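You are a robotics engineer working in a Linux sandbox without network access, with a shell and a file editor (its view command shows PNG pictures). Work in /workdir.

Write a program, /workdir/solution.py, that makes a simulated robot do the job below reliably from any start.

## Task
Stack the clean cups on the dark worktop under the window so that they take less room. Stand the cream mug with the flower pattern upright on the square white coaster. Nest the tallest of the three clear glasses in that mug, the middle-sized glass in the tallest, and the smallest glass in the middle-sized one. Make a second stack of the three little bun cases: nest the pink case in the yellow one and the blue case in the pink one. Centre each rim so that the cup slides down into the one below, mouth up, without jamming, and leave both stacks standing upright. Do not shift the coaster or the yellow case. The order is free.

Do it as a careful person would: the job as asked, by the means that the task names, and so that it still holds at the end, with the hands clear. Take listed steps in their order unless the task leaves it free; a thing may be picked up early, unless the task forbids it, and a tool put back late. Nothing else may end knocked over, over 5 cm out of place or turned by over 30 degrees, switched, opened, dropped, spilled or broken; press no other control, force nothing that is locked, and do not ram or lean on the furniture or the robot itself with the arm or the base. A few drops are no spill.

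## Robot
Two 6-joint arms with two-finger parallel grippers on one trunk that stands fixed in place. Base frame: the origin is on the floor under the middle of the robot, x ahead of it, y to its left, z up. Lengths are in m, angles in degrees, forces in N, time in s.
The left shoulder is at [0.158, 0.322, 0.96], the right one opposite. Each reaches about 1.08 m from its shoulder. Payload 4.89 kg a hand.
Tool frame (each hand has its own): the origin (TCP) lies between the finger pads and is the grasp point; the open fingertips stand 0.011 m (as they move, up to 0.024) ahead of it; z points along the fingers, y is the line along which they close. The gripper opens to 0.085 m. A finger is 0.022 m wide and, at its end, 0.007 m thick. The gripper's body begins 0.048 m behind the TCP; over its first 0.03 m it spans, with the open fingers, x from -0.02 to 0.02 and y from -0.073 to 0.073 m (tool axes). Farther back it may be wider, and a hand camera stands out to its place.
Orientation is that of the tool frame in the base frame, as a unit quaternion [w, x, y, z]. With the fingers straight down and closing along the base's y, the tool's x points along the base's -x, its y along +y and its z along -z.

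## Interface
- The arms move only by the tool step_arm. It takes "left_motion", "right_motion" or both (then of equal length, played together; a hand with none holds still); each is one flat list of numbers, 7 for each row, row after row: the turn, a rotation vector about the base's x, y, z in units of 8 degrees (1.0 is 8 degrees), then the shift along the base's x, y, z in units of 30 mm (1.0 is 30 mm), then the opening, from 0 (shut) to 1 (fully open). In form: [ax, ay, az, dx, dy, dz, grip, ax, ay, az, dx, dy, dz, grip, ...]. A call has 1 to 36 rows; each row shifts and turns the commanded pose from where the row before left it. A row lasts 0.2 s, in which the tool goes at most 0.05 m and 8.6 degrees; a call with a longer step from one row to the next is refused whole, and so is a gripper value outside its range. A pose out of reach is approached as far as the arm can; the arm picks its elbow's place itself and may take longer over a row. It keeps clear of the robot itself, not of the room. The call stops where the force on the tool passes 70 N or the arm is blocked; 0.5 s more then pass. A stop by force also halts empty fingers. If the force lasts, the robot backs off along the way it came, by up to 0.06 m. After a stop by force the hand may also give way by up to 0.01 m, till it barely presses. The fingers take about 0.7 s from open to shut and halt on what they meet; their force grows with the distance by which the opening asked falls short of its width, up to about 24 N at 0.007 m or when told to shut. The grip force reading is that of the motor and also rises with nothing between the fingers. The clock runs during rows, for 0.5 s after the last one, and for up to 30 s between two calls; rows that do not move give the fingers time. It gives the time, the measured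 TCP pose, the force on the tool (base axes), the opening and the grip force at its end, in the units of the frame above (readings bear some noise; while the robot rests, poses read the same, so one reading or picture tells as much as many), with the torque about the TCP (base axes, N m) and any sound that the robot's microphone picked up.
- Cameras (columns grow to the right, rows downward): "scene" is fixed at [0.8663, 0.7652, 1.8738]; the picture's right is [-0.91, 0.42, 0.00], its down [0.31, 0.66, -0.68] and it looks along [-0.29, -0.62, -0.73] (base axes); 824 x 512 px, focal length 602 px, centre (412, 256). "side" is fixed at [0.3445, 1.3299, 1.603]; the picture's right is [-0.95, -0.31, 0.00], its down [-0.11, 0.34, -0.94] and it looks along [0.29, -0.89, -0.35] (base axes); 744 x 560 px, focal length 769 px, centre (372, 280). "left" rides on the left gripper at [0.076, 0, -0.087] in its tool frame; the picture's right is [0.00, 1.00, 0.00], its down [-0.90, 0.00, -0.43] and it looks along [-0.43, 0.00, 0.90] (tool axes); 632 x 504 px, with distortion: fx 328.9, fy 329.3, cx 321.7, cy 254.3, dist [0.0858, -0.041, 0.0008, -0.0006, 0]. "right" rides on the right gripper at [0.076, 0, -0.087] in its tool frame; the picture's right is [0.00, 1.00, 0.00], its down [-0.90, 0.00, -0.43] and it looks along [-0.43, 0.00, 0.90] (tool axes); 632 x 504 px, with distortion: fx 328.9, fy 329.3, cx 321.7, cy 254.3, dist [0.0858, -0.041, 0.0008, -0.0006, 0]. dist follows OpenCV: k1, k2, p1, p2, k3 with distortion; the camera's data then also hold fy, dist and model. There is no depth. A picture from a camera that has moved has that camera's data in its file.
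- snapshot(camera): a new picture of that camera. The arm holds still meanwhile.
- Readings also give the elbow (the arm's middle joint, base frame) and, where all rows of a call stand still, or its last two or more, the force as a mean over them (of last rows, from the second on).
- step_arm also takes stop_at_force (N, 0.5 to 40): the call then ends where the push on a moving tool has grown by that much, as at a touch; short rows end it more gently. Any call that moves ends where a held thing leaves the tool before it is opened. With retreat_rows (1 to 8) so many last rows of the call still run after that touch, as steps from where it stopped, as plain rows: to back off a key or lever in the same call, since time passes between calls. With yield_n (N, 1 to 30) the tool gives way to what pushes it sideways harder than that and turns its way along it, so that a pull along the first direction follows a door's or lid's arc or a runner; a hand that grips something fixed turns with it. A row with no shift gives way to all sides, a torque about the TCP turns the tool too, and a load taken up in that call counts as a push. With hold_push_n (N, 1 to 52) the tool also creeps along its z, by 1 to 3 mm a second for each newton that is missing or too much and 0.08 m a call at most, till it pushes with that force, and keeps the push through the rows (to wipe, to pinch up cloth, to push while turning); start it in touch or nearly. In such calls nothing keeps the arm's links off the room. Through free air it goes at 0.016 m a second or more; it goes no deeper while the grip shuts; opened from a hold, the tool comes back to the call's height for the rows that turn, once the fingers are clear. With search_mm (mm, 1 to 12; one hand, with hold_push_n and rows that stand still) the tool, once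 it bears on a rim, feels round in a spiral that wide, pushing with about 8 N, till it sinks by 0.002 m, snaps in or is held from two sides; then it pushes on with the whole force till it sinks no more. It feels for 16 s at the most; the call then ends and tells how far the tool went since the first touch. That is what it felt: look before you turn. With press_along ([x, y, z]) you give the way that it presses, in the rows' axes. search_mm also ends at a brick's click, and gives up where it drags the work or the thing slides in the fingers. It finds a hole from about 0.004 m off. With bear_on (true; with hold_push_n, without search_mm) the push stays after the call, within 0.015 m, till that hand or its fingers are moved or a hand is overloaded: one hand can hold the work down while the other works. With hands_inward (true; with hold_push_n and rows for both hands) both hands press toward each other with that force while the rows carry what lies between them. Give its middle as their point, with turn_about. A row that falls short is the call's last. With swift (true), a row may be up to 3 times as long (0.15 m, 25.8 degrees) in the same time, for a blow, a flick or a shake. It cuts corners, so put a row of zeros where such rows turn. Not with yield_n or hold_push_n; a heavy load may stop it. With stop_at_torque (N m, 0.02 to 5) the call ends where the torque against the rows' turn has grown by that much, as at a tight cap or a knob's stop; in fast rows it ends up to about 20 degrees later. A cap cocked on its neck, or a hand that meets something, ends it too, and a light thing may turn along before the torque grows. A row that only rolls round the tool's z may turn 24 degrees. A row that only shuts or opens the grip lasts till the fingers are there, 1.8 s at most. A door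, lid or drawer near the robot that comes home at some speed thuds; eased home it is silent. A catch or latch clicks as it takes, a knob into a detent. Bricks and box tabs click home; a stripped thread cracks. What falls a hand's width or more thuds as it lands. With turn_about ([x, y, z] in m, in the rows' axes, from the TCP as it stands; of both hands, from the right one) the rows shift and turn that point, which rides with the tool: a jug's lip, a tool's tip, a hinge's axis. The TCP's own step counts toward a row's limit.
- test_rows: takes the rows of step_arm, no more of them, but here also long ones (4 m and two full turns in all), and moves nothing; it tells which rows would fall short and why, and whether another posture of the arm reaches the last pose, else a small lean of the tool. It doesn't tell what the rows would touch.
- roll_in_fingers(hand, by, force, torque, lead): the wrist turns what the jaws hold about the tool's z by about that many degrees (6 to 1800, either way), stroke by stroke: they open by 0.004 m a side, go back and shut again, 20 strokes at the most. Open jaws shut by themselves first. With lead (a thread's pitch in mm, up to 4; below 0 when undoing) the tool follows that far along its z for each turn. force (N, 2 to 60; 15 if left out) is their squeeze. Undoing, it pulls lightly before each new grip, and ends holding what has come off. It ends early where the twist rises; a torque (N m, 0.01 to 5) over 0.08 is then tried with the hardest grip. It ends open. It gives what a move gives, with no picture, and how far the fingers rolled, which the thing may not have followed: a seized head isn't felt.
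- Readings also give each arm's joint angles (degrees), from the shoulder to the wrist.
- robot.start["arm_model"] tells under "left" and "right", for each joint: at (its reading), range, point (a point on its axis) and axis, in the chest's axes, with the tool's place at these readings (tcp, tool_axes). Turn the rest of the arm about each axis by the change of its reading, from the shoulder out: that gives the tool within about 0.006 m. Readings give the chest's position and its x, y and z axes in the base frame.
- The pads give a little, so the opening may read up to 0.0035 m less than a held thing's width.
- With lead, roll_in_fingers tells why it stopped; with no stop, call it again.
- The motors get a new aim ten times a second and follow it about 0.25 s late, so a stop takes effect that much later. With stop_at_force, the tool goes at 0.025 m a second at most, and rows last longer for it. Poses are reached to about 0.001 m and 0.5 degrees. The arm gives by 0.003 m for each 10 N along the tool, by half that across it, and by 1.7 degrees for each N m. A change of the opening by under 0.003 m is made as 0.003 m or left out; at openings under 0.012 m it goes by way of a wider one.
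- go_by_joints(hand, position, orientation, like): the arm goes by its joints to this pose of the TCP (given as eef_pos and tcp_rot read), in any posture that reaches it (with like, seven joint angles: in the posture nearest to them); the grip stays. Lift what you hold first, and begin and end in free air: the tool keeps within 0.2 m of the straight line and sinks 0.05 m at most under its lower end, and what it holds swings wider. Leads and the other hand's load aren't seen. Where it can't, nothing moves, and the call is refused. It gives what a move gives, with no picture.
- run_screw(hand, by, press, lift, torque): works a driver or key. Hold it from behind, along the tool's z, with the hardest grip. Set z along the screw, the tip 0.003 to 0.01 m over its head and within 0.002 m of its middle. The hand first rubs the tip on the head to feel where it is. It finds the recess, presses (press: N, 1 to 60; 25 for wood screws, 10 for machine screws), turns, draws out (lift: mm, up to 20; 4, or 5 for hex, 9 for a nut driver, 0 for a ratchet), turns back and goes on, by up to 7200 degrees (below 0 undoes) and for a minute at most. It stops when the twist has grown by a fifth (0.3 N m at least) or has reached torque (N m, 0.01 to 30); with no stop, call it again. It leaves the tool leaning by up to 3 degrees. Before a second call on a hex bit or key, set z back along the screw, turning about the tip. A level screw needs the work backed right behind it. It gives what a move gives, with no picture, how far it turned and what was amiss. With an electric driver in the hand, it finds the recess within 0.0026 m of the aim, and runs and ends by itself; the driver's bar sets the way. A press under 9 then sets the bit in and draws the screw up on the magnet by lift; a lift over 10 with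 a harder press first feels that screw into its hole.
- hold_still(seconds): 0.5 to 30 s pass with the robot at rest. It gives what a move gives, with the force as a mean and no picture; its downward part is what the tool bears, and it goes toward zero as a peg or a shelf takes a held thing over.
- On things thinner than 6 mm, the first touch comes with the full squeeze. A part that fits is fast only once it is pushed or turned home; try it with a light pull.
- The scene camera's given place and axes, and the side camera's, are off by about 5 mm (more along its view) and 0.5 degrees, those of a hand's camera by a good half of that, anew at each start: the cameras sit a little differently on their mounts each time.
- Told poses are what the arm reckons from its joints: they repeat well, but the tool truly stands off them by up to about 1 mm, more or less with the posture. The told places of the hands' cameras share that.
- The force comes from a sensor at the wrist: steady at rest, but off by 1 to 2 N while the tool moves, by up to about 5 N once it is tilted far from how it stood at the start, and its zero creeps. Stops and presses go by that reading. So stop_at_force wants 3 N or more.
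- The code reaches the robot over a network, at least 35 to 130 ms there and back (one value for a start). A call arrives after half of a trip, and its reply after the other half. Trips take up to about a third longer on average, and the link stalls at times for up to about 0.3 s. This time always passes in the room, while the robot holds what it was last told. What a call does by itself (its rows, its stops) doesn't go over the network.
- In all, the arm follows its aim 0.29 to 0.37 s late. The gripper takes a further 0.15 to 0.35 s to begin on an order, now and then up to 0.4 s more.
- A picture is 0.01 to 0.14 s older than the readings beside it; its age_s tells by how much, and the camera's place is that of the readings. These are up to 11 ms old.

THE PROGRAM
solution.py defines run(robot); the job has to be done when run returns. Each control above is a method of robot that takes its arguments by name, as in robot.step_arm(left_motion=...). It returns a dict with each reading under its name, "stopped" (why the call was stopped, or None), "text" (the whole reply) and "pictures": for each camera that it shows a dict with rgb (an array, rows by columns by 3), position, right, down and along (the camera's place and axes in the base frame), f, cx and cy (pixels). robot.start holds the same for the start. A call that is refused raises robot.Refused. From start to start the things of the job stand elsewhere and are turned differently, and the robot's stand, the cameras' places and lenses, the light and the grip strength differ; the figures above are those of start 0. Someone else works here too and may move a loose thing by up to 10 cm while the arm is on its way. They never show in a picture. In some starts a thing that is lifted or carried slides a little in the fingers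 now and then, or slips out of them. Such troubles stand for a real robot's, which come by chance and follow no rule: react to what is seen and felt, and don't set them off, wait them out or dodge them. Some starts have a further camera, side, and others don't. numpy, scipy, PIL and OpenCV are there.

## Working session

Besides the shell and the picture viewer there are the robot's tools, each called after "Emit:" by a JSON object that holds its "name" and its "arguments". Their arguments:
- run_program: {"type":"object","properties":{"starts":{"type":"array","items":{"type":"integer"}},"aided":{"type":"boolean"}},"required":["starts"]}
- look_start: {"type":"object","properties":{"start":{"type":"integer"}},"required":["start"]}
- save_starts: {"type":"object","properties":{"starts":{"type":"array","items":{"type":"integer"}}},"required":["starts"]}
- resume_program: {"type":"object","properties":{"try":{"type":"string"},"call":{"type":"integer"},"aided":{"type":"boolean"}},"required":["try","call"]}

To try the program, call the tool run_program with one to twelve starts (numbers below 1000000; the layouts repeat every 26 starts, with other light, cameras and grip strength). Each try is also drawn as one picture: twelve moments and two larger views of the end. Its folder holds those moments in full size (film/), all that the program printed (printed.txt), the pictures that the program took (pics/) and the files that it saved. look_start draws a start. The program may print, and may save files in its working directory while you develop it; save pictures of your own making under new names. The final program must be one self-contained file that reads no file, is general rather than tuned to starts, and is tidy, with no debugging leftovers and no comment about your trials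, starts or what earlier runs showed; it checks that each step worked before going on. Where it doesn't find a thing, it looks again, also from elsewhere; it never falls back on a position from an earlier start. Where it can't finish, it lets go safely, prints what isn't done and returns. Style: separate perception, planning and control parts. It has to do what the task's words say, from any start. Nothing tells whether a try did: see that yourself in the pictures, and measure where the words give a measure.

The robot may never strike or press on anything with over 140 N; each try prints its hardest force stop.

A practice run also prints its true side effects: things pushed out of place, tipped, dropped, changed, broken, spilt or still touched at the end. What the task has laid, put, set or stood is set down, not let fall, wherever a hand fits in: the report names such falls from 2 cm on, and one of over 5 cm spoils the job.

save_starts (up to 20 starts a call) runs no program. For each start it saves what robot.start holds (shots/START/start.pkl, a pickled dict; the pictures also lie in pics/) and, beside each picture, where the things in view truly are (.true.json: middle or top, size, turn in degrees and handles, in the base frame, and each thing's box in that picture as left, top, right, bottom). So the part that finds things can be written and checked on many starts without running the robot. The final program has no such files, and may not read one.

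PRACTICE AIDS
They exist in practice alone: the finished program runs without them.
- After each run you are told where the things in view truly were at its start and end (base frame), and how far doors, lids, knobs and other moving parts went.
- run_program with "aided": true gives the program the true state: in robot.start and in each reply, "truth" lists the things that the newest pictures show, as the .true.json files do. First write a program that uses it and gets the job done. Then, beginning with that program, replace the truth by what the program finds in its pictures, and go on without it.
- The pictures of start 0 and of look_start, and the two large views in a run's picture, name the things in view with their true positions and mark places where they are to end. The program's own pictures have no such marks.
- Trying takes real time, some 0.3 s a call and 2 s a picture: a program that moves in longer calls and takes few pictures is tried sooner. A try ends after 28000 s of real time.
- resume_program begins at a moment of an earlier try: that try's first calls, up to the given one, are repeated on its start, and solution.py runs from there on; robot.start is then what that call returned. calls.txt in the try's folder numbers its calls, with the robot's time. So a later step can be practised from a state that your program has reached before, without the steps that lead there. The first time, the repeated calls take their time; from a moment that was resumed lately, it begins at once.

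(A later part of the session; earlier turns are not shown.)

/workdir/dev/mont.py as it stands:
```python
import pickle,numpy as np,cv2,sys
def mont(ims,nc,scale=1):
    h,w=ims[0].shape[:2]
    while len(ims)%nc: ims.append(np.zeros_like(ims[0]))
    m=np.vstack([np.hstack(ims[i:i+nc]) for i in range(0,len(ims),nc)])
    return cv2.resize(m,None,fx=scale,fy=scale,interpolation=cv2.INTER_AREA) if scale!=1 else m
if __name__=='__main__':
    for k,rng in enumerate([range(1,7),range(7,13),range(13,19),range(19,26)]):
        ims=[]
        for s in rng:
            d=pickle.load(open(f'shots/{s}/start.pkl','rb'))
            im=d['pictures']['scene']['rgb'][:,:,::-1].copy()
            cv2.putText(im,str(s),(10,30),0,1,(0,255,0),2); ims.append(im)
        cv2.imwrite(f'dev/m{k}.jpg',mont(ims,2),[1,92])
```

Emit:
{"name": "run_program", "arguments": {"starts": [4,8,5,6,7,9,10,11], "aided": true}}

```text
start 4: the program ran to its end; ended at 1025 s after 662 calls; force stops 0; side effects: sherry glass tipped; picture: runs/007_start4/film.png
truly, at the start (base frame, m): flowered mug middle [1.006, 0.166, 0.959], turned 80.0 degrees; coaster middle [0.819, 0.076, 0.912], turned -135.0 degrees; tumbler middle [0.864, 0.217, 0.96], turned -154.0 degrees; sill mug top [1.003, 0.148, 0.916], turned 80.0 degrees; juice glass middle [0.875, -0.09, 0.95], turned -113.0 degrees; tumbler top [0.864, 0.217, 0.919], turned -154.0 degrees; sherry glass middle [0.76, -0.249, 0.945], turned 24.0 degrees; juice glass top [0.875, -0.09, 0.919], turned -113.0 degrees; bun case middle [0.944, -0.245, 0.926], turned 120.0 degrees; bun case top [0.84, -0.347, 0.914], turned 158.0 degrees; bun case middle [1.027, -0.36, 0.926], turned -120.0 degrees; bun case top [0.944,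 -0.245, 0.914], turned 120.0 degrees
truly, at the end (base frame, m): flowered mug middle [1.006, 0.166, 0.959], turned 80.0 degrees; coaster middle [0.819, 0.076, 0.912], turned -135.0 degrees; tumbler middle [0.864, 0.217, 0.96], turned -154.0 degrees; sill mug top [1.003, 0.148, 0.916], turned 80.0 degrees; juice glass middle [0.879, -0.093, 0.95], turned -113.0 degrees; tumbler top [0.864, 0.217, 0.919], turned -154.0 degrees; sherry glass middle [0.907, -0.149, 0.932], turned 23.0 degrees; juice glass top [0.879, -0.093, 0.919], turned -113.0 degrees; bun case middle [0.944, -0.245, 0.926], turned 120.0 degrees; bun case top [0.84, -0.347, 0.914], turned 158.0 degrees; bun case middle [1.027, -0.36, 0.926], turned -120.0 degrees; bun case top [0.944, -0.245, 0.914], turned 120.0 degrees; microwave start button middle [0.824, -0.482, 1.341], slid to -0.0 (shut 0.0, open 0.002); microwave stop button middle [0.868, -0.482, 1.341], slid to -0.0 (shut 0.0, open 0.002); bun case middle [0.84, -0.347, 0.926], turned 158.0 degrees; microwave time dial middle [0.846, -0.473, 1.437], turned to 0.0 degrees (shut 0.0, open 330.0)
truly, parts that move: washing machine soap drawer slides from 0 (shut) to 200 (open) mm: 0 at the start, 0 to 0 on the way, 0 at the end; washing machine program dial turns from 0 (shut) to 315 (open) degrees: -0 at the start, -0 to -0 on the way, -0 at the end; microwave start button slides from 0 (shut) to 2 (open) mm: -0 at the start, -0 to -0 on the way, -0 at the end; microwave stop button slides from 0 (shut) to 2 (open) mm: -0 at the start, -0 to -0 on the way, -0 at the end; microwave time dial turns from 0 (shut) to 330 (open) degrees: 0 at the start, 0 to 0 on the way, 0 at the end; washing machine power button slides from 0 (shut) to 2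 (open) mm: -0 at the start, -0 to -0 on the way, -0 at the end
ss   [349] above recover:small glass -3.7
Trying again: the small glass has slid in the fingers.
  slide lift:small glass [  2.  -2. -14.]
  [363/150] lift:small glass   [366] above recover:small glass -3.7
Trying again: the small glass has slid in the fingers.
  slide lift:small glass [  2.  -2. -14.]
  [380/157] lift:small glass   [383] above recover:small glass -3.9
Trying again: the small glass has slid in the fingers.
  slide lift:small glass [  2.  -2. -14.]
  [397/164] lift:small glass   [400] above recover:small glass -3.5
Trying again: the small glass has slid in the fingers.
  slide lift:small glass [  2.  -2. -14.]
  [414/171] lift:small glass   [417] above recover:small glass -3.0
Trying again: the small glass has slid in the fingers.
  slide lift:small glass [  2.  -2. -14.]
  [431/178] lift:small glass   [434] above recover:small glass -3.6
Trying again: the small glass has slid in the fingers.
  slide lift:small glass [  2.  -2. -14.]
  [448/185] lift:small glass   [451] above recover:small glass -3.2
Trying again: the small glass has slid in the fingers.
  slide lift:small glass [  2.  -2. -14.]
  [465/192] lift:small glass   [468] above recover:small glass -3.5
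  [469] TILT recover:small glass sherry glass [0.907, -0.149, 0.932] 86
Trying again: the small glass has slid in the fingers.
  [472/194] transfer:small glass Trying again: the small glass is not where it was.
  weak 6 ['small glass none']
  weak 12 ['small glass none']
  [515/212] lift:middle glass   [518] above recover:middle glass -3.3
Trying again: the middle glass is not in the fingers.
  weak 6 ['blue case 0.41', 'mug 0.42', 'small glass none']
  weak 12 ['mug 0.41', 'small glass none']
  [562/231] lift:middle glass   [565] above recover:middle glass -4.3
Trying again: the middle glass is not in the fingers.
  weak 6 ['blue case 0.42', 'small glass none']
  weak 12 ['small glass none']
  [609/250] lift:middle glass   [612] above recover:middle glass -3.7
Trying again: the middle glass is not in the fingers.
  weak 6 ['small glass none']
  weak 12 ['small glass none']
  [656/269] lift:middle glass   [659] above recover:middle glass -4.5
Trying again: the middle glass is not in the fingers.
Not done: the small glass is not in the middle glass.
Not done: the middle glass is not in the tall glass.
Not done: the tall glass is not in the mug.
Not done: the pink case is not in the yellow case.
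Not done: the blue case is not in the pink case.
Not done: the mug is not on the coaster.

start 8: the program ran to its end; ended at 2042 s after 1010 calls; force stops 0; side effects: tumbler tipped; juice glass tipped; sherry glass tipped; picture: runs/007_start8/film.png
truly, at the start (base frame, m): flowered mug middle [0.92, 0.382, 0.959], turned 27.0 degrees; coaster middle [0.932, 0.121, 0.912], turned 102.0 degrees; tumbler middle [0.731, 0.107, 0.96], turned -56.0 degrees; sill mug top [0.903, 0.374, 0.916], turned 27.0 degrees; juice glass middle [0.785, -0.206, 0.95], turned -176.0 degrees; tumbler top [0.731, 0.107, 0.919], turned -56.0 degrees; sherry glass middle [0.847, -0.112, 0.945], turned -96.0 degrees; juice glass top [0.785, -0.206, 0.919], turned -176.0 degrees; bun case middle [0.873, -0.228, 0.926], turned 90.0 degrees; bun case top [0.902, -0.324, 0.914], turned 81.0 degrees; bun case middle [0.92, -0.14, 0.926], turned -180.0 degrees; bun case top [0.873, -0.228, 0.914], turned 90.0 degrees
truly, at the end (base frame, m): flowered mug middle [0.951, 0.125, 0.964], turned 10.0 degrees; coaster middle [0.932, 0.121, 0.912], turned 101.0 degrees; tumbler middle [0.831, 0.192, 0.941], turned -78.0 degrees; sill mug top [0.933, 0.122, 0.921], turned 10.0 degrees; juice glass middle [0.823, 0.191, 0.938], turned 117.0 degrees; tumbler top [0.871, 0.201, 0.939], turned -78.0 degrees; sherry glass middle [0.818, 0.189, 0.938], turned -78.0 degrees; juice glass top [0.853, 0.198, 0.937], turned 117.0 degrees; bun case middle [0.901, -0.324, 0.938], turned 79.0 degrees; bun case top [0.901, -0.324, 0.914], turned 81.0 degrees; bun case middle [0.901, -0.324, 0.951], turned 168.0 degrees; bun case top [0.901, -0.324, 0.927], turned 79.0 degrees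; microwave start button middle [0.774, -0.482, 1.341], slid to -0.0 (shut 0.0, open 0.002); microwave stop button middle [0.818, -0.482, 1.341], slid to -0.0 (shut 0.0, open 0.002); microwave time dial middle [0.796, -0.473, 1.437], turned to 0.0 degrees (shut 0.0, open 330.0)
truly, parts that move: washing machine soap drawer slides from 0 (shut) to 200 (open) mm: 0 at the start, 0 to 0 on the way, 0 at the end; washing machine program dial turns from 0 (shut) to 315 (open) degrees: -0 at the start, -0 to -0 on the way, -0 at the end; microwave start button slides from 0 (shut) to 2 (open) mm: -0 at the start, -0 to -0 on the way, -0 at the end; microwave stop button slides from 0 (shut) to 2 (open) mm: -0 at the start, -0 to -0 on the way, -0 at the end; microwave time dial turns from 0 (shut) to 330 (open) degrees: 0 at the start, 0 to 0 on the way, 0 at the end
ll glass   [75] above recover:tall glass -4.0
Trying again: the tall glass is not in the fingers.
  [103/42] lift:tall glass Trying again: the tall glass is not in the fingers.
  [150/61] lift:tall glass   [153] above recover:tall glass -3.6
Trying again: the tall glass is not in the fingers.
  slide lift:tall glass [ 3. -2. -9.]
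  [197/80] lift:tall glass   [200] above recover:tall glass -4.5
Trying again: the tall glass has slid in the fingers.
  slide lift:tall glass [  4.  -2. -10.]
  [214/87] lift:tall glass   [217] above recover:tall glass -3.6
Trying again: the tall glass has slid in the fingers.
  slide lift:tall glass [ 3. -2. -9.]
  [231/94] lift:tall glass   [234] above recover:tall glass -4.2
Trying again: the tall glass has slid in the fingers.
  [248/101] lift:tall glass   [251] above recover:tall glass -4.2
Trying again: the tall glass is not in the fingers.
  slide lift:tall glass [ 4. -1. -9.]
  [295/120] lift:tall glass   [298] above recover:tall glass -4.9
Trying again: the tall glass has slid in the fingers.
  [312/127] lift:tall glass Trying again: the tall glass is not in the fingers.
  [359/146] lift:tall glass Trying again: the tall glass is not in the fingers.
  [406/165] lift:tall glass Trying again: the tall glass is not in the fingers.
  [453/184] lift:tall glass Trying again: the tall glass is not in the fingers.
  [500/203] lift:tall glass Trying again: the tall glass is not in the fingers.
  [547/222] lift:tall glass Trying again: the tall glass is not in the fingers.
  [594/241] lift:tall glass Trying again: the tall glass is not in the fingers.
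  [641/260] lift:tall glass Trying again: the tall glass is not in the fingers.
  [688/279] lift:tall glass Trying again: the tall glass is not in the fingers.
  [735/298] lift:tall glass Trying again: the tall glass is not in the fingers.
  [782/317] lift:tall glass Trying again: the tall glass is not in the fingers.
  [829/336] lift:tall glass Trying again: the tall glass is not in the fingers.
  [876/355] lift:tall glass Trying again: the tall glass is not in the fingers.
  [924] carry:tall glass heard: thud
  [924] TILT carry:tall glass tumbler [0.86, 0.273, 0.941] 87
  [924] TILT carry:tall glass juice glass [0.856, 0.265, 0.938] 87
  [924] TILT carry:tall glass sherry glass [0.854, 0.26, 0.939] 87
  [924/374] carry:tall glass   slide lift:pink case [ 3. -2.  0.]
  [942/382] lift:pink case Trying again: the pink case has slid in the fingers.
  [984] above deliver:blue case -2.9

start 5: the program ran to its end; ended at 1906 s after 876 calls; force stops 0; side effects: sherry glass tipped; tumbler broken; juice glass broken; picture: runs/007_start5/film.png
truly, at the start (base frame, m): flowered mug middle [0.924, 0.22, 0.959], turned 160.0 degrees; coaster middle [0.891, -0.093, 0.912], turned 132.0 degrees; tumbler middle [0.737, 0.132, 0.96], turned 137.0 degrees; sill mug top [0.941, 0.214, 0.916], turned 160.0 degrees; juice glass middle [0.73, 0.014, 0.95], turned 157.0 degrees; tumbler top [0.737, 0.132, 0.919], turned 137.0 degrees; sherry glass middle [0.766, -0.146, 0.945], turned 165.0 degrees; juice glass top [0.73, 0.014, 0.919], turned 157.0 degrees; bun case middle [0.966, -0.307, 0.926], turned 165.0 degrees; bun case top [0.737, -0.364, 0.914], turned 47.0 degrees; bun case middle [0.855, -0.273, 0.926], turned 103.0 degrees; bun case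 top [0.966, -0.307, 0.914], turned 165.0 degrees; microwave start button middle [0.774, -0.482, 1.341], slid to -0.0 (shut 0.0, open 0.002); microwave stop button middle [0.818, -0.482, 1.341], slid to -0.0 (shut 0.0, open 0.002); microwave time dial middle [0.796, -0.473, 1.437], turned to 0.0 degrees (shut 0.0, open 330.0); bun case middle [0.737, -0.364, 0.926], turned 47.0 degrees
truly, at the end (base frame, m): flowered mug middle [0.885, -0.078, 0.964], turned 117.0 degrees; coaster middle [0.893, -0.095, 0.912], turned 132.0 degrees; tumbler middle [-100.974, -4.851, -59.959], turned 95.0 degrees; sill mug top [0.894, -0.095, 0.921], turned 117.0 degrees; juice glass middle [-106.998, -4.854, -59.96], turned 156.0 degrees; sherry glass middle [0.216, 0.205, 0.024], turned -101.0 degrees; bun case middle [0.735, -0.365, 0.939], turned 160.0 degrees; bun case top [0.735, -0.365, 0.914], turned 47.0 degrees; bun case middle [0.735, -0.365, 0.954], turned 93.0 degrees; bun case top [0.735, -0.365, 0.928], turned 160.0 degrees; microwave start button middle [0.774, -0.482, 1.341], slid to -0.0 (shut 0.0, open 0.002); bun case middle [0.735, -0.365, 0.926], turned 47.0 degrees; microwave stop button middle [0.818, -0.482, 1.341], slid to -0.0 (shut 0.0, open 0.002); microwave time dial middle [0.796, -0.473, 1.437], turned to 0.0 degrees (shut 0.0, open 330.0)
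truly, parts that move: microwave start button slides from 0 (shut) to 2 (open) mm: -0 at the start, -0 to -0 on the way, -0 at the end; microwave stop button slides from 0 (shut) to 2 (open) mm: -0 at the start, -0 to -0 on the way, -0 at the end; microwave time dial turns from 0 (shut) to 330 (open) degrees: 0 at the start, 0 to 0 on the way, 0 at the end; washing machine soap drawer slides from 0 (shut) to 200 (open) mm: 0 at the start, 0 to 0 on the way, -0 at the end; washing machine program dial turns from 0 (shut) to 315 (open) degrees: -0 at the start, -0 to -0 on the way, -0 at the end
 'middle glass none']
  weak 12 ['coaster 0.41', 'tall glass none', 'middle glass none']
  [527/206] reach_for:mug Trying again: stopped in row 3 (left hand): the arm was blocked (forearm on something outside).
  weak 6 ['tall glass none', 'middle glass none']
  weak 12 ['coaster 0.40', 'tall glass none', 'middle glass none']
  [563/220] reach_for:mug Trying again: stopped in row 4 (left hand): the arm was blocked (forearm on something outside).
  weak 6 ['tall glass 0.30', 'middle glass none']
  weak 12 ['coaster 0.40', 'tall glass none', 'middle glass none']
  [599/234] reach_for:mug Trying again: stopped in row 4 (left hand): the arm was blocked (forearm on something outside).
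  weak 6 ['tall glass 0.31', 'middle glass none']
  weak 12 ['coaster 0.42', 'tall glass 0.30', 'middle glass none']
  [632] reach_for:tall glass heard: crash, thud
  [632] TILT reach_for:tall glass tumbler [0.517, 0.089, 0.638] 110
  [632] TILT reach_for:tall glass sherry glass [0.393, 0.132, 0.055] 41
  [633] TILT reach_for:tall glass tumbler [0.457, 0.092, 0.402] 74
  [633] TILT reach_for:tall glass sherry glass [0.31, 0.123, 0.049] 76
  [633/248] reach_for:tall glass Trying again: the tall glass is not where it was.
  [634] survey: heard: crash
  [634] TILT survey: tumbler [-100.974, -4.851, -59.959] 35
  weak 6 ['tall glass none', 'middle glass none']
  weak 12 ['coaster 0.41', 'tall glass none', 'middle glass none']
  [677] above deliver:mug -4.5
  [677/266] deliver:mug Trying again: the mug did not come to rest where it should.
  weak 6 ['coaster 0.42', 'tall glass none', 'middle glass none']
  weak 12 ['coaster 0.40', 'tall glass none', 'middle glass none']
  [726] above deliver:mug -4.1
  [726/285] deliver:mug Trying again: the mug did not come to rest where it should.
  weak 6 ['coaster 0.42', 'tall glass none', 'middle glass none']
  weak 12 ['coaster 0.38', 'tall glass none', 'middle glass none']
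  [775] above deliver:mug -4.4
  [775/304] deliver:mug Trying again: the mug did not come to rest where it should.
  weak 6 ['tall glass none', 'middle glass none']
  weak 12 ['coaster 0.40', 'tall glass none', 'middle glass none']
  [824] above deliver:mug -4.4
  [824/323] deliver:mug Trying again: the mug did not come to rest where it should.
  weak 6 ['tall glass none', 'middle glass none']
  weak 12 ['coaster 0.41', 'tall glass none', 'middle glass none']
  [870/341] carry:mug Not done: the middle glass is not in the tall glass.
Not done: the tall glass is not in the mug.

start 6: the program ran to its end; ended at 1661 s after 783 calls; force stops 0; side effects: sherry glass tipped; picture: runs/007_start6/film.png
truly, at the start (base frame, m): flowered mug middle [1.037, 0.325, 0.959], turned -105.0 degrees; coaster middle [0.973, -0.069, 0.912], turned 172.0 degrees; tumbler middle [0.78, 0.181, 0.96], turned 36.0 degrees; sill mug top [1.042, 0.343, 0.916], turned -105.0 degrees; juice glass middle [0.82, 0.08, 0.95], turned 50.0 degrees; tumbler top [0.78, 0.181, 0.919], turned 36.0 degrees; sherry glass middle [0.894, -0.16, 0.945], turned 91.0 degrees; juice glass top [0.82, 0.08, 0.919], turned 50.0 degrees; bun case middle [0.982, -0.211, 0.926], turned -155.0 degrees; bun case top [0.914, -0.375, 0.914], turned -75.0 degrees; bun case middle [1.056, -0.333, 0.926], turned 98.0 degrees; bun case top [0.982, -0.211, 0.914], turned -155.0 degrees
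truly, at the end (base frame, m): flowered mug middle [0.971, -0.082, 0.964], turned -90.0 degrees; coaster middle [0.974, -0.064, 0.912], turned 173.0 degrees; tumbler middle [0.972, -0.062, 0.971], turned 57.0 degrees; sill mug top [0.972, -0.064, 0.921], turned -90.0 degrees; juice glass middle [0.972, -0.062, 0.97], turned 134.0 degrees; tumbler top [0.972, -0.062, 0.93], turned 57.0 degrees; sherry glass middle [0.954, -0.205, 0.932], turned -89.0 degrees; juice glass top [0.972, -0.062, 0.939], turned 134.0 degrees; bun case middle [0.912, -0.376, 0.938], turned -163.0 degrees; bun case top [0.912, -0.376, 0.914], turned -75.0 degrees; bun case middle [0.911, -0.376, 0.951], turned 95.0 degrees; bun case top [0.913, -0.375, 0.927], turned -163.0 degrees; microwave start button middle [0.824, -0.482, 1.341], slid to -0.0 (shut 0.0, open 0.002); microwave stop button middle [0.868, -0.482, 1.341], slid to -0.0 (shut 0.0, open 0.002); microwave time dial middle [0.846, -0.473, 1.437], turned to 0.0 degrees (shut 0.0, open 330.0)
truly, parts that move: washing machine soap drawer slides from 0 (shut) to 200 (open) mm: 0 at the start, 0 to 0 on the way, 0 at the end; washing machine program dial turns from 0 (shut) to 315 (open) degrees: -0 at the start, -0 to -0 on the way, -0 at the end; microwave start button slides from 0 (shut) to 2 (open) mm: -0 at the start, -0 to -0 on the way, -0 at the end; microwave stop button slides from 0 (shut) to 2 (open) mm: -0 at the start, -0 to -0 on the way, -0 at the end; microwave time dial turns from 0 (shut) to 330 (open) degrees: 0 at the start, 0 to 0 on the way, 0 at the end; toaster cancel button slides from 0 (shut) to 2 (open) mm: -0 at the start, -0 to -0 on the way, -0 at the end; washing machine start button slides from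 0 (shut) to 2 (open) mm: -0 at the start, -0 to -0 on the way, -0 at the end
t in the fingers.
  weak 6 ['pink case 0.41', 'small glass none']
  weak 12 ['small glass none']
  [260/106] lift:middle glass   [263] above recover:middle glass -4.1
Trying again: the middle glass is not in the fingers.
  weak 6 ['pink case 0.40', 'small glass none']
  weak 12 ['small glass none']
  [307/125] lift:middle glass   [310] above recover:middle glass -4.5
Trying again: the middle glass is not in the fingers.
  weak 6 ['small glass none']
  weak 12 ['small glass none']
  [356/145] carry:middle glass   [361] above recover:middle glass 87.2
Trying again: the middle glass is not in the fingers.
  weak 6 ['pink case 0.40', 'small glass none']
  weak 12 ['small glass none']
  [407/165] carry:middle glass   [412] above recover:middle glass 24.0
Trying again: the middle glass is not in the fingers.
  weak 6 ['pink case 0.41', 'middle glass none', 'small glass none']
  weak 12 ['middle glass none', 'small glass none']
  [457/184] lift:tall glass   [460] above recover:tall glass -4.2
Trying again: the tall glass is not in the fingers.
  weak 6 ['pink case 0.42', 'middle glass none', 'small glass none']
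  weak 12 ['middle glass none', 'small glass none']
  [504/203] lift:tall glass   [507] above recover:tall glass -4.1
Trying again: the tall glass is not in the fingers.
  weak 6 ['middle glass none', 'small glass none']
  weak 12 ['middle glass none', 'small glass none']
  [551/222] lift:tall glass   [554] above recover:tall glass -3.9
Trying again: the tall glass is not in the fingers.
  weak 6 ['pink case 0.41', 'middle glass none', 'small glass none']
  weak 12 ['middle glass none', 'small glass none']
  slide lift:tall glass [ 3. -2. -9.]
  [598/241] lift:tall glass   [601] above recover:tall glass -4.1
Trying again: the tall glass has slid in the fingers.
  slide lift:tall glass [ 3. -2. -9.]
  [615/248] lift:tall glass   [618] above recover:tall glass -4.0
Trying again: the tall glass has slid in the fingers.
  [650/261] reach_for:pink case Trying again: the fingers met something beside the pink case.
  weak 6 ['middle glass none', 'small glass none']
  weak 12 ['middle glass none', 'small glass none']
  [688/276] reach_for:pink case Trying again: the fingers met something beside the pink case.
  weak 6 ['mug 0.40', 'middle glass none', 'small glass none']
  weak 12 ['middle glass none', 'small glass none']
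  [757] above deliver:blue case -2.9
Not done: the small glass is not in the middle glass.
Not done: the middle glass is not in the tall glass.

start 7: the program ran to its end; ended at 482 s after 316 calls; force stops 0; side effects: none; picture: runs/007_start7/film.png
truly, at the start (base frame, m): flowered mug middle [0.817, 0.104, 0.959], turned 146.0 degrees; coaster middle [1.036, 0.145, 0.912], turned 10.0 degrees; tumbler middle [0.737, 0.274, 0.96], turned 133.0 degrees; sill mug top [0.832, 0.094, 0.916], turned 146.0 degrees; juice glass middle [0.873, -0.012, 0.95], turned -14.0 degrees; tumbler top [0.737, 0.274, 0.919], turned 133.0 degrees; sherry glass middle [0.791, -0.112, 0.945], turned 17.0 degrees; juice glass top [0.873, -0.012, 0.919], turned -14.0 degrees; bun case middle [0.889, -0.357, 0.926], turned -178.0 degrees; bun case top [0.783, -0.369, 0.914], turned -44.0 degrees; bun case middle [0.807, -0.248, 0.926], turned -170.0 degrees; bun case top [0.889, -0.357, 0.914], turned -178.0 degrees
truly, at the end (base frame, m): flowered mug middle [1.015, 0.152, 0.964], turned 155.0 degrees; coaster middle [1.036, 0.145, 0.912], turned 10.0 degrees; tumbler middle [1.034, 0.145, 0.971], turned 128.0 degrees; sill mug top [1.032, 0.145, 0.921], turned 155.0 degrees; juice glass middle [1.032, 0.144, 0.97], turned 2.0 degrees; tumbler top [1.034, 0.145, 0.93], turned 128.0 degrees; sherry glass middle [1.032, 0.144, 0.975], turned 53.0 degrees; juice glass top [1.032, 0.144, 0.939], turned 2.0 degrees; bun case middle [0.78, -0.368, 0.938], turned -178.0 degrees; bun case top [0.78, -0.368, 0.914], turned -42.0 degrees; bun case middle [0.779, -0.368, 0.952], turned 176.0 degrees; bun case top [0.781, -0.368, 0.927], turned -178.0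 degrees; microwave start button middle [0.774, -0.482, 1.341], slid to -0.0 (shut 0.0, open 0.002); microwave stop button middle [0.818, -0.482, 1.341], slid to -0.0 (shut 0.0, open 0.002); bun case middle [0.78, -0.368, 0.926], turned -42.0 degrees
truly, parts that move: washing machine soap drawer slides from 0 (shut) to 200 (open) mm: 0 at the start, 0 to 0 on the way, 0 at the end; washing machine program dial turns from 0 (shut) to 315 (open) degrees: -0 at the start, -0 to -0 on the way, -0 at the end; microwave start button slides from 0 (shut) to 2 (open) mm: -0 at the start, -0 to -0 on the way, -0 at the end; microwave stop button slides from 0 (shut) to 2 (open) mm: -0 at the start, -0 to -0 on the way, -0 at the end; washing machine start button slides from 0 (shut) to 2 (open) mm: -0 at the start, -0 to -0 on the way, -0 at the end; washing machine power button slides from 0 (shut) to 2 (open) mm: -0 at the start, -0 to -0 on the way, -0 at the end
  weak 6 ['coaster 0.41']
  jam 0.0497
  slide lift:middle glass [-3. -2.  0.]
  [55/20] lift:middle glass Trying again: the middle glass has slid in the fingers.
  slide lift:middle glass [-3. -2.  0.]
  [72/27] lift:middle glass Trying again: the middle glass has slid in the fingers.
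  slide lift:tall glass [ -1.   2. -11.]
  [110/42] lift:tall glass   [113] above recover:tall glass -3.5
Trying again: the tall glass has slid in the fingers.
  [131/51] carry:tall glass   [137] above recover:tall glass 4.9
Trying again: the tall glass is not in the fingers.
  weak 6 ['mug 0.41', 'tall glass none']
  weak 12 ['tall glass none']
  slide lift:mug [ 4.  0. -0.]
  [221/86] lift:mug Trying again: the mug has slid in the fingers.
  slide lift:mug [ 3.  1. -0.]
  [238/93] lift:mug Trying again: the mug has slid in the fingers.
  slide lift:mug [ 3.  1. -0.]
  [255/100] lift:mug Trying again: the mug has slid in the fingers.
  slide lift:mug [3. 1. 0.]
  [272/107] lift:mug Trying again: the mug has slid in the fingers.
  slide lift:mug [ 9. -1.  0.]
  [289/114] lift:mug Trying again: the mug has slid in the fingers.
  slide lift:mug [ 4.  1. -0.]
  slide carry:mug [ 4.  1. -0.]
  slide carry:mug [4. 1. 0.]
Not done: the tall glass is not in the mug.

start 9: the program ran to its end; ended at 406 s after 283 calls; force stops 0; side effects: none; picture: runs/007_start9/film.png
truly, at the start (base frame, m): flowered mug middle [0.932, 0.312, 0.959], turned 121.0 degrees; coaster middle [0.842, 0.001, 0.912], turned 111.0 degrees; tumbler middle [0.764, 0.137, 0.96], turned 139.0 degrees; sill mug top [0.942, 0.296, 0.916], turned 121.0 degrees; juice glass middle [0.718, 0.012, 0.95], turned 159.0 degrees; tumbler top [0.764, 0.137, 0.919], turned 139.0 degrees; sherry glass middle [0.775, -0.14, 0.945], turned -172.0 degrees; juice glass top [0.718, 0.012, 0.919], turned 159.0 degrees; bun case middle [0.947, -0.333, 0.926], turned -65.0 degrees; bun case top [0.795, -0.376, 0.914], turned 170.0 degrees; bun case middle [0.681, -0.186, 0.926], turned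 157.0 degrees; bun case top [0.947, -0.333, 0.914], turned -65.0 degrees; microwave start button middle [0.724, -0.482, 1.341], slid to -0.0 (shut 0.0, open 0.002); microwave stop button middle [0.768, -0.482, 1.341], slid to -0.0 (shut 0.0, open 0.002); microwave time dial middle [0.746, -0.473, 1.437], turned to 0.0 degrees (shut 0.0, open 330.0); bun case middle [0.795, -0.376, 0.926], turned 170.0 degrees
truly, at the end (base frame, m): flowered mug middle [0.833, 0.019, 0.964], turned 113.0 degrees; coaster middle [0.842, 0.001, 0.912], turned 111.0 degrees; tumbler middle [0.841, 0.001, 0.971], turned 144.0 degrees; sill mug top [0.84, 0.001, 0.921], turned 113.0 degrees; juice glass middle [0.843, 0.001, 0.97], turned 170.0 degrees; tumbler top [0.841, 0.001, 0.93], turned 144.0 degrees; sherry glass middle [0.843, 0.001, 0.975], turned -165.0 degrees; juice glass top [0.843, 0.001, 0.939], turned 170.0 degrees; bun case middle [0.793, -0.376, 0.938], turned -65.0 degrees; bun case top [0.794, -0.376, 0.914], turned 170.0 degrees; bun case middle [0.793, -0.376, 0.951], turned 144.0 degrees; bun case top [0.793, -0.376, 0.926], turned -65.0 degrees; microwave start button middle [0.724, -0.482, 1.341], slid to -0.0 (shut 0.0, open 0.002); microwave stop button middle [0.768, -0.482, 1.341], slid to -0.0 (shut 0.0, open 0.002); microwave time dial middle [0.746, -0.473, 1.437], turned to 0.0 degrees (shut 0.0, open 330.0); bun case middle [0.794, -0.376, 0.926], turned 170.0 degrees
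truly, parts that move: microwave start button slides from 0 (shut) to 2 (open) mm: -0 at the start, -0 to -0 on the way, -0 at the end; microwave stop button slides from 0 (shut) to 2 (open) mm: -0 at the start, -0 to -0 on the way, -0 at the end; microwave time dial turns from 0 (shut) to 330 (open) degrees: 0 at the start, 0 to 0 on the way, 0 at the end; washing machine soap drawer slides from 0 (shut) to 200 (open) mm: 0 at the start, 0 to 0 on the way, 0 at the end; washing machine program dial turns from 0 (shut) to 315 (open) degrees: -0 at the start, -0 to -0 on the way, -0 at the end; toaster lever slides from 0 (shut) to 74 (open) mm: -0 at the start, -0 to -0 on the way, -0 at the end; toaster cancel button slides from 0 (shut) to 2 (open) mm: -0 at the start, -0 to -0 on the way, -0 at the end
  weak 6 ['mug 0.41']
  [18/7] reach_for:small glass Trying again: the small glass is not where it was.
  weak 6 ['mug 0.41']
  slide lift:small glass [ -0.  -3. -13.]
  [43/19] lift:small glass   [46] above recover:small glass -4.5
Trying again: the small glass has slid in the fingers.
  slide lift:small glass [ -0.  -2. -13.]
  [60/26] lift:small glass   [63] above recover:small glass -4.3
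Trying again: the small glass has slid in the fingers.
  slide lift:small glass [ -0.  -2. -13.]
  [77/33] lift:small glass   [80] above recover:small glass -3.6
Trying again: the small glass has slid in the fingers.
  jam 0.0486
  slide lift:middle glass [ 0. -4. -0.]
  [123/48] lift:middle glass Trying again: the middle glass has slid in the fingers.
  slide carry:middle glass [-3. -1. -0.]
  [160/63] lift:tall glass   [163] above recover:tall glass -4.0
Trying again: the tall glass is not in the fingers.
  slide carry:tall glass [ 4.  2. -0.]
  [193/77] carry:tall glass Trying again: the tall glass has slid in the fingers.
  [257] above deliver:blue case -3.0

start 10: the program ran to its end; ended at 1289 s after 737 calls; force stops 0; side effects: none; picture: runs/007_start10/film.png
truly, at the start (base frame, m): flowered mug middle [0.873, 0.201, 0.959], turned -163.0 degrees; coaster middle [0.86, -0.078, 0.912], turned -72.0 degrees; tumbler middle [0.69, 0.095, 0.96], turned 159.0 degrees; sill mug top [0.891, 0.207, 0.916], turned -163.0 degrees; juice glass middle [0.721, -0.003, 0.95], turned -41.0 degrees; tumbler top [0.69, 0.095, 0.919], turned 159.0 degrees; sherry glass middle [0.694, -0.123, 0.945], turned -78.0 degrees; juice glass top [0.721, -0.003, 0.919], turned -41.0 degrees; bun case middle [0.722, -0.342, 0.926], turned 84.0 degrees; bun case top [0.824, -0.383, 0.914], turned 45.0 degrees; bun case middle [0.89, -0.252, 0.926], turned 77.0 degrees; bun case top [0.722, -0.342, 0.914], turned 84.0 degrees
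truly, at the end (base frame, m): flowered mug middle [0.84, -0.08, 0.964], turned 180.0 degrees; coaster middle [0.86, -0.078, 0.912], turned -72.0 degrees; tumbler middle [0.86, -0.079, 0.971], turned 144.0 degrees; sill mug top [0.858, -0.08, 0.921], turned 180.0 degrees; juice glass middle [0.859, -0.081, 0.97], turned -55.0 degrees; tumbler top [0.86, -0.079, 0.93], turned 144.0 degrees; sherry glass middle [0.859, -0.081, 0.975], turned -81.0 degrees; juice glass top [0.859, -0.08, 0.939], turned -55.0 degrees; bun case middle [0.822, -0.382, 0.938], turned 81.0 degrees; bun case top [0.822, -0.382, 0.914], turned 46.0 degrees; bun case middle [0.822, -0.382, 0.95], turned 71.0 degrees; bun case top [0.822, -0.382, 0.926], turned 81.0 degrees; microwave start button middle [0.724, -0.482, 1.341], slid to -0.0 (shut 0.0, open 0.002); microwave stop button middle [0.768, -0.482, 1.341], slid to -0.0 (shut 0.0, open 0.002); microwave time dial middle [0.746, -0.473, 1.437], turned to 0.0 degrees (shut 0.0, open 330.0); bun case middle [0.822, -0.382, 0.926], turned 46.0 degrees
truly, parts that move: washing machine soap drawer slides from 0 (shut) to 200 (open) mm: 0 at the start, 0 to 0 on the way, 0 at the end; microwave start button slides from 0 (shut) to 2 (open) mm: -0 at the start, -0 to -0 on the way, -0 at the end; microwave stop button slides from 0 (shut) to 2 (open) mm: -0 at the start, -0 to -0 on the way, -0 at the end; microwave time dial turns from 0 (shut) to 330 (open) degrees: 0 at the start, 0 to 0 on the way, 0 at the end; washing machine program dial turns from 0 (shut) to 315 (open) degrees: -0 at the start, -0 to -0 on the way, -0 at the end; toaster cancel button slides from 0 (shut) to 2 (open) mm: -0 at the start, -0 to -0 on the way, -0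 at the end
he fingers.
  [152/63] lift:small glass   [155] above recover:small glass -3.9
Trying again: the small glass is not in the fingers.
  [199/82] lift:small glass   [202] above recover:small glass -4.9
Trying again: the small glass is not in the fingers.
  [246/101] lift:small glass   [249] above recover:small glass -4.0
Trying again: the small glass is not in the fingers.
  slide lift:small glass [  3.  -2. -13.]
  [293/120] lift:small glass   [296] above recover:small glass -4.3
Trying again: the small glass has slid in the fingers.
  slide lift:small glass [  2.  -2. -13.]
  [310/127] lift:small glass   [313] above recover:small glass -4.2
Trying again: the small glass has slid in the fingers.
  slide lift:small glass [  2.  -3. -14.]
  [327/134] lift:small glass   [330] above recover:small glass -3.4
Trying again: the small glass has slid in the fingers.
  [344/141] lift:small glass   [347] above recover:small glass -4.0
Trying again: the small glass is not in the fingers.
  slide lift:small glass [  2.  -2. -13.]
  [391/160] lift:small glass   [394] above recover:small glass -4.1
Trying again: the small glass has slid in the fingers.
  slide lift:small glass [-0.  3.  0.]
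  slide carry:small glass [  2.  -2. -13.]
  [410/168] carry:small glass   [413] above recover:small glass -3.9
Trying again: the small glass has slid in the fingers.
  slide lift:middle glass [-3. -1.  0.]
  [450/183] lift:middle glass Trying again: the middle glass has slid in the fingers.
  slide lift:middle glass [-3. -1. -0.]
  [467/190] lift:middle glass Trying again: the middle glass has slid in the fingers.
  slide lift:middle glass [-3. -1. -0.]
  [484/197] lift:middle glass Trying again: the middle glass has slid in the fingers.
  slide lift:middle glass [-3. -1. -0.]
  [501/204] lift:middle glass Trying again: the middle glass has slid in the fingers.
  slide carry:middle glass [-3. -1. -1.]
  slide lift:tall glass [  4.  -2. -10.]
  [538/219] lift:tall glass   [541] above recover:tall glass -4.0
Trying again: the tall glass has slid in the fingers.
  slide lift:tall glass [  4.  -1. -10.]
  [555/226] lift:tall glass   [558] above recover:tall glass -3.0
Trying again: the tall glass has slid in the fingers.
  [572/233] lift:tall glass   [575] above recover:tall glass -3.6
Trying again: the tall glass is not in the fingers.
  [619/252] lift:tall glass   [622] above recover:tall glass -4.6
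Trying again: the tall glass is not in the fingers.
  [711] above deliver:blue case -3.3

start 11: the program ran to its end; ended at 399 s after 260 calls; force stops 0; side effects: none; picture: runs/007_start11/film.png
truly, at the start (base frame, m): flowered mug middle [1.01, 0.317, 0.959], turned 31.0 degrees; coaster middle [0.944, -0.026, 0.912], turned 79.0 degrees; tumbler middle [0.771, 0.05, 0.96], turned 83.0 degrees; sill mug top [0.994, 0.307, 0.916], turned 31.0 degrees; juice glass middle [0.788, -0.057, 0.95], turned -167.0 degrees; tumbler top [0.771, 0.05, 0.919], turned 83.0 degrees; sherry glass middle [0.882, -0.19, 0.945], turned -51.0 degrees; juice glass top [0.788, -0.057, 0.919], turned -167.0 degrees; bun case middle [0.993, -0.381, 0.926], turned -155.0 degrees; bun case top [0.854, -0.373, 0.914], turned -77.0 degrees; bun case middle [0.979, -0.137, 0.926], turned 101.0 degrees; bun case top [0.993, -0.381, 0.914], turned -155.0 degrees
truly, at the end (base frame, m): flowered mug middle [0.965, -0.028, 0.964], turned -7.0 degrees; coaster middle [0.944, -0.026, 0.912], turned 79.0 degrees; tumbler middle [0.946, -0.026, 0.971], turned 57.0 degrees; sill mug top [0.947, -0.026, 0.921], turned -7.0 degrees; juice glass middle [0.947, -0.024, 0.97], turned -175.0 degrees; tumbler top [0.946, -0.026, 0.93], turned 57.0 degrees; sherry glass middle [0.947, -0.024, 0.975], turned -46.0 degrees; juice glass top [0.947, -0.024, 0.939], turned -175.0 degrees; bun case middle [0.852, -0.373, 0.938], turned -155.0 degrees; bun case top [0.852, -0.373, 0.914], turned -76.0 degrees; bun case middle [0.852, -0.373, 0.951], turned 82.0 degrees; bun case top [0.852, -0.373, 0.926], turned -155.0 degrees; microwave start button middle [0.824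, -0.482, 1.341], slid to -0.0 (shut 0.0, open 0.002); microwave stop button middle [0.868, -0.482, 1.341], slid to -0.0 (shut 0.0, open 0.002); microwave time dial middle [0.846, -0.473, 1.437], turned to 0.0 degrees (shut 0.0, open 330.0); bun case middle [0.852, -0.373, 0.926], turned -76.0 degrees
truly, parts that move: washing machine soap drawer slides from 0 (shut) to 200 (open) mm: 0 at the start, 0 to 0 on the way, 0 at the end; washing machine program dial turns from 0 (shut) to 315 (open) degrees: -0 at the start, -0 to -0 on the way, -0 at the end; microwave start button slides from 0 (shut) to 2 (open) mm: -0 at the start, -0 to -0 on the way, -0 at the end; microwave stop button slides from 0 (shut) to 2 (open) mm: -0 at the start, -0 to -0 on the way, -0 at the end; microwave time dial turns from 0 (shut) to 330 (open) degrees: 0 at the start, 0 to 0 on the way, 0 at the end; washing machine power button slides from 0 (shut) to 2 (open) mm: -0 at the start, -0 to -0 on the way, -0 at the end; washing machine start button slides from 0 (shut) to 2 (open) mm: -0 at the start, -0 to -0 on the way, -0 at the end
  weak 6 ['mug 0.37']
  [40/15] transfer:middle glass Trying again: the tall glass is not where it was.
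  weak 6 ['mug 0.36']
  [86/36] carry:tall glass   [89] above recover:tall glass -4.1
Trying again: the tall glass is not in the fingers.
  weak 6 ['mug 0.37']
  slide lift:mug [ -4.  -3. -10.]
  [181/75] lift:mug   [184] above recover:mug -4.8
Trying again: the mug has slid in the fingers.
  slide carry:mug [-3. -1.  0.]
  [200/83] carry:mug Trying again: the mug has slid in the fingers.
  slide lift:mug [ -5.  -1. -10.]
  [217/90] lift:mug   [220] above recover:mug -3.7
Trying again: the mug has slid in the fingers.
  slide lift:mug [-3. -1.  0.]
  [234/97] lift:mug Trying again: the mug has slid in the fingers.
  slide lift:mug [-3. -0.  0.]
```

```bash
cd /workdir && cat dev/lib.py dev/tr.py dev/logv.py && python dev/tr.py runs/007_start9 "range(14,42)" | cut -c1-220
```

```text
import sys,pickle,time; sys.path.insert(0,'/workdir/dev')
from logv import load,mont
for f in ['10_head','20_model','30_see','40_plan','50_control']:
    exec(compile(open(f'/workdir/src/{f}.py').read(),f'/workdir/src/{f}.py','exec'))
np.set_printoptions(precision=4,suppress=True,linewidth=200)
def view(e,err=np.zeros(3)): return View(e['hand'],e['pic'],e['pos'],e['axes'],e['width'],err)
TN={'mug':'flowered mug','coaster':'coaster','tall glass':'tumbler','middle glass':'juice glass','small glass':'sherry glass'}
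def true(e,name):
    for o in e['truth']:
        if o['name']==TN.get(name) and 'centre' in o:
            xy=np.array(o['centre'][:2])
            if name=='mug': xy=xy-.0192*bearing(o['yaw'])[:2]
            return at_height(xy,o['centre'][2]+SHAPES[name].height/2),o['yaw']
    return None,None
def plot(xs,curves,lo,hi,title='',w=800,h=220):
    im=np.full((h,w,3),255,np.uint8); X=lambda x:((x-xs[0])/(xs[-1]-xs[0])*(w-1)).astype(int)
    for x in np.arange(np.ceil(xs[0]),xs[-1]):
        u=int(X(np.array(x))); cv2.line(im,(u,0),(u,h),(225,)*3)
        if x%2==0: cv2.putText(im,str(int(x)),(u-8,h-4),0,.4,(0,0,0))
    rs=np.random.RandomState(1)
    for c in curves: cv2.polylines(im,[np.stack([X(xs),((hi-c)/(hi-lo)*h).astype(int)],-1).astype(np.int32)],False,tuple(int(v) for v in rs.randint(0,200,3)),1,cv2.LINE_AA)
    cv2.putText(im,title,(5,15),0,.5,(0,0,255)); return im
# trace of a run: each look, what was found, against the truth
exec(open('dev/lib.py').read())
L=pickle.load(open(f'/workdir/runs/{sys.argv[1]}/log.pkl','rb'))
ids=eval(sys.argv[2]) if len(sys.argv)>2 else range(len(L))
def tcase(e,xy,z):
    c=[o for o in e['truth'] if o['name']=='bun case' and 'centre' in o]
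    if not c: return None
    o=min(c,key=lambda o:gap(o['centre'],xy)+abs(o['centre'][2]+.0155-z)); return np.array(o['centre'])+.0155*UP
for i in ids:
    e=L[i]; out=f"{i:3d} c{e['call']:3d} t{e['t']:4.0f} {e['hand'][0]} {e['tag']:24s} w{e['width']:.4f}"
    for n,m,a,s in e['found']:
        t=tcase(e,m,m[2]) if 'case' in n else true(e,n)[0]
        out+=f" | {n[:6]} @{m[0]:.3f},{m[1]:.3f},{m[2]:.3f} "
        out+=(f"d({1e3*(s['xy'][0]-m[0]):+.1f},{1e3*(s['xy'][1]-m[1]):+.1f}) s{s['score']:.2f} r{1e3*s['rise']:+.0f}" if s else 'NONE')
        if t is not None: out+=f" T({1e3*(t[0]-m[0]):+.1f},{1e3*(t[1]-m[1]):+.1f},{1e3*(t[2]-m[2]):+.0f})"
    if 'above' in e: out+=f" above {np.round(1e3*np.array(e['above']),1)}"
    print(out)
import sys,pickle,cv2,numpy as np
sys.path.insert(0,'/workdir/dev')
from mont import mont
def load(d):
    L=pickle.load(open(f'/workdir/runs/{d}/log.pkl','rb'))
    for e in L:
        if e['pic']['rgb'].ndim<3: e['pic']['rgb']=cv2.imdecode(e['pic']['rgb'],1)
    return L
if __name__=='__main__':
    L=load(sys.argv[1])
    if len(sys.argv)==2:
        print([(i,e['tag']) for i,e in enumerate(L)])
    else:
        ims=[]
        for i in eval(sys.argv[2]):
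            e=L[i]; im=e['pic']['rgb'][:,:,::-1].copy(); cv2.putText(im,f"{i} {e['tag']}",(8,24),0,.7,(0,0,255),2); ims.append(im)
        cv2.imwrite('dev/z.jpg',mont(ims,int(sys.argv[3]) if len(sys.argv)>3 else 3),[1,90])Traceback (most recent call last):
  File "/workdir/dev/tr.py", line 3, in <module>
    L=pickle.load(open(f'/workdir/runs/{sys.argv[1]}/log.pkl','rb'))
                  ~~~~^^^^^^^^^^^^^^^^^^^^^^^^^^^^^^^^^^^^^^^^^^^^^
FileNotFoundError: [Errno 2] No such file or directory: '/workdir/runs/runs/007_start9/log.pkl'
```

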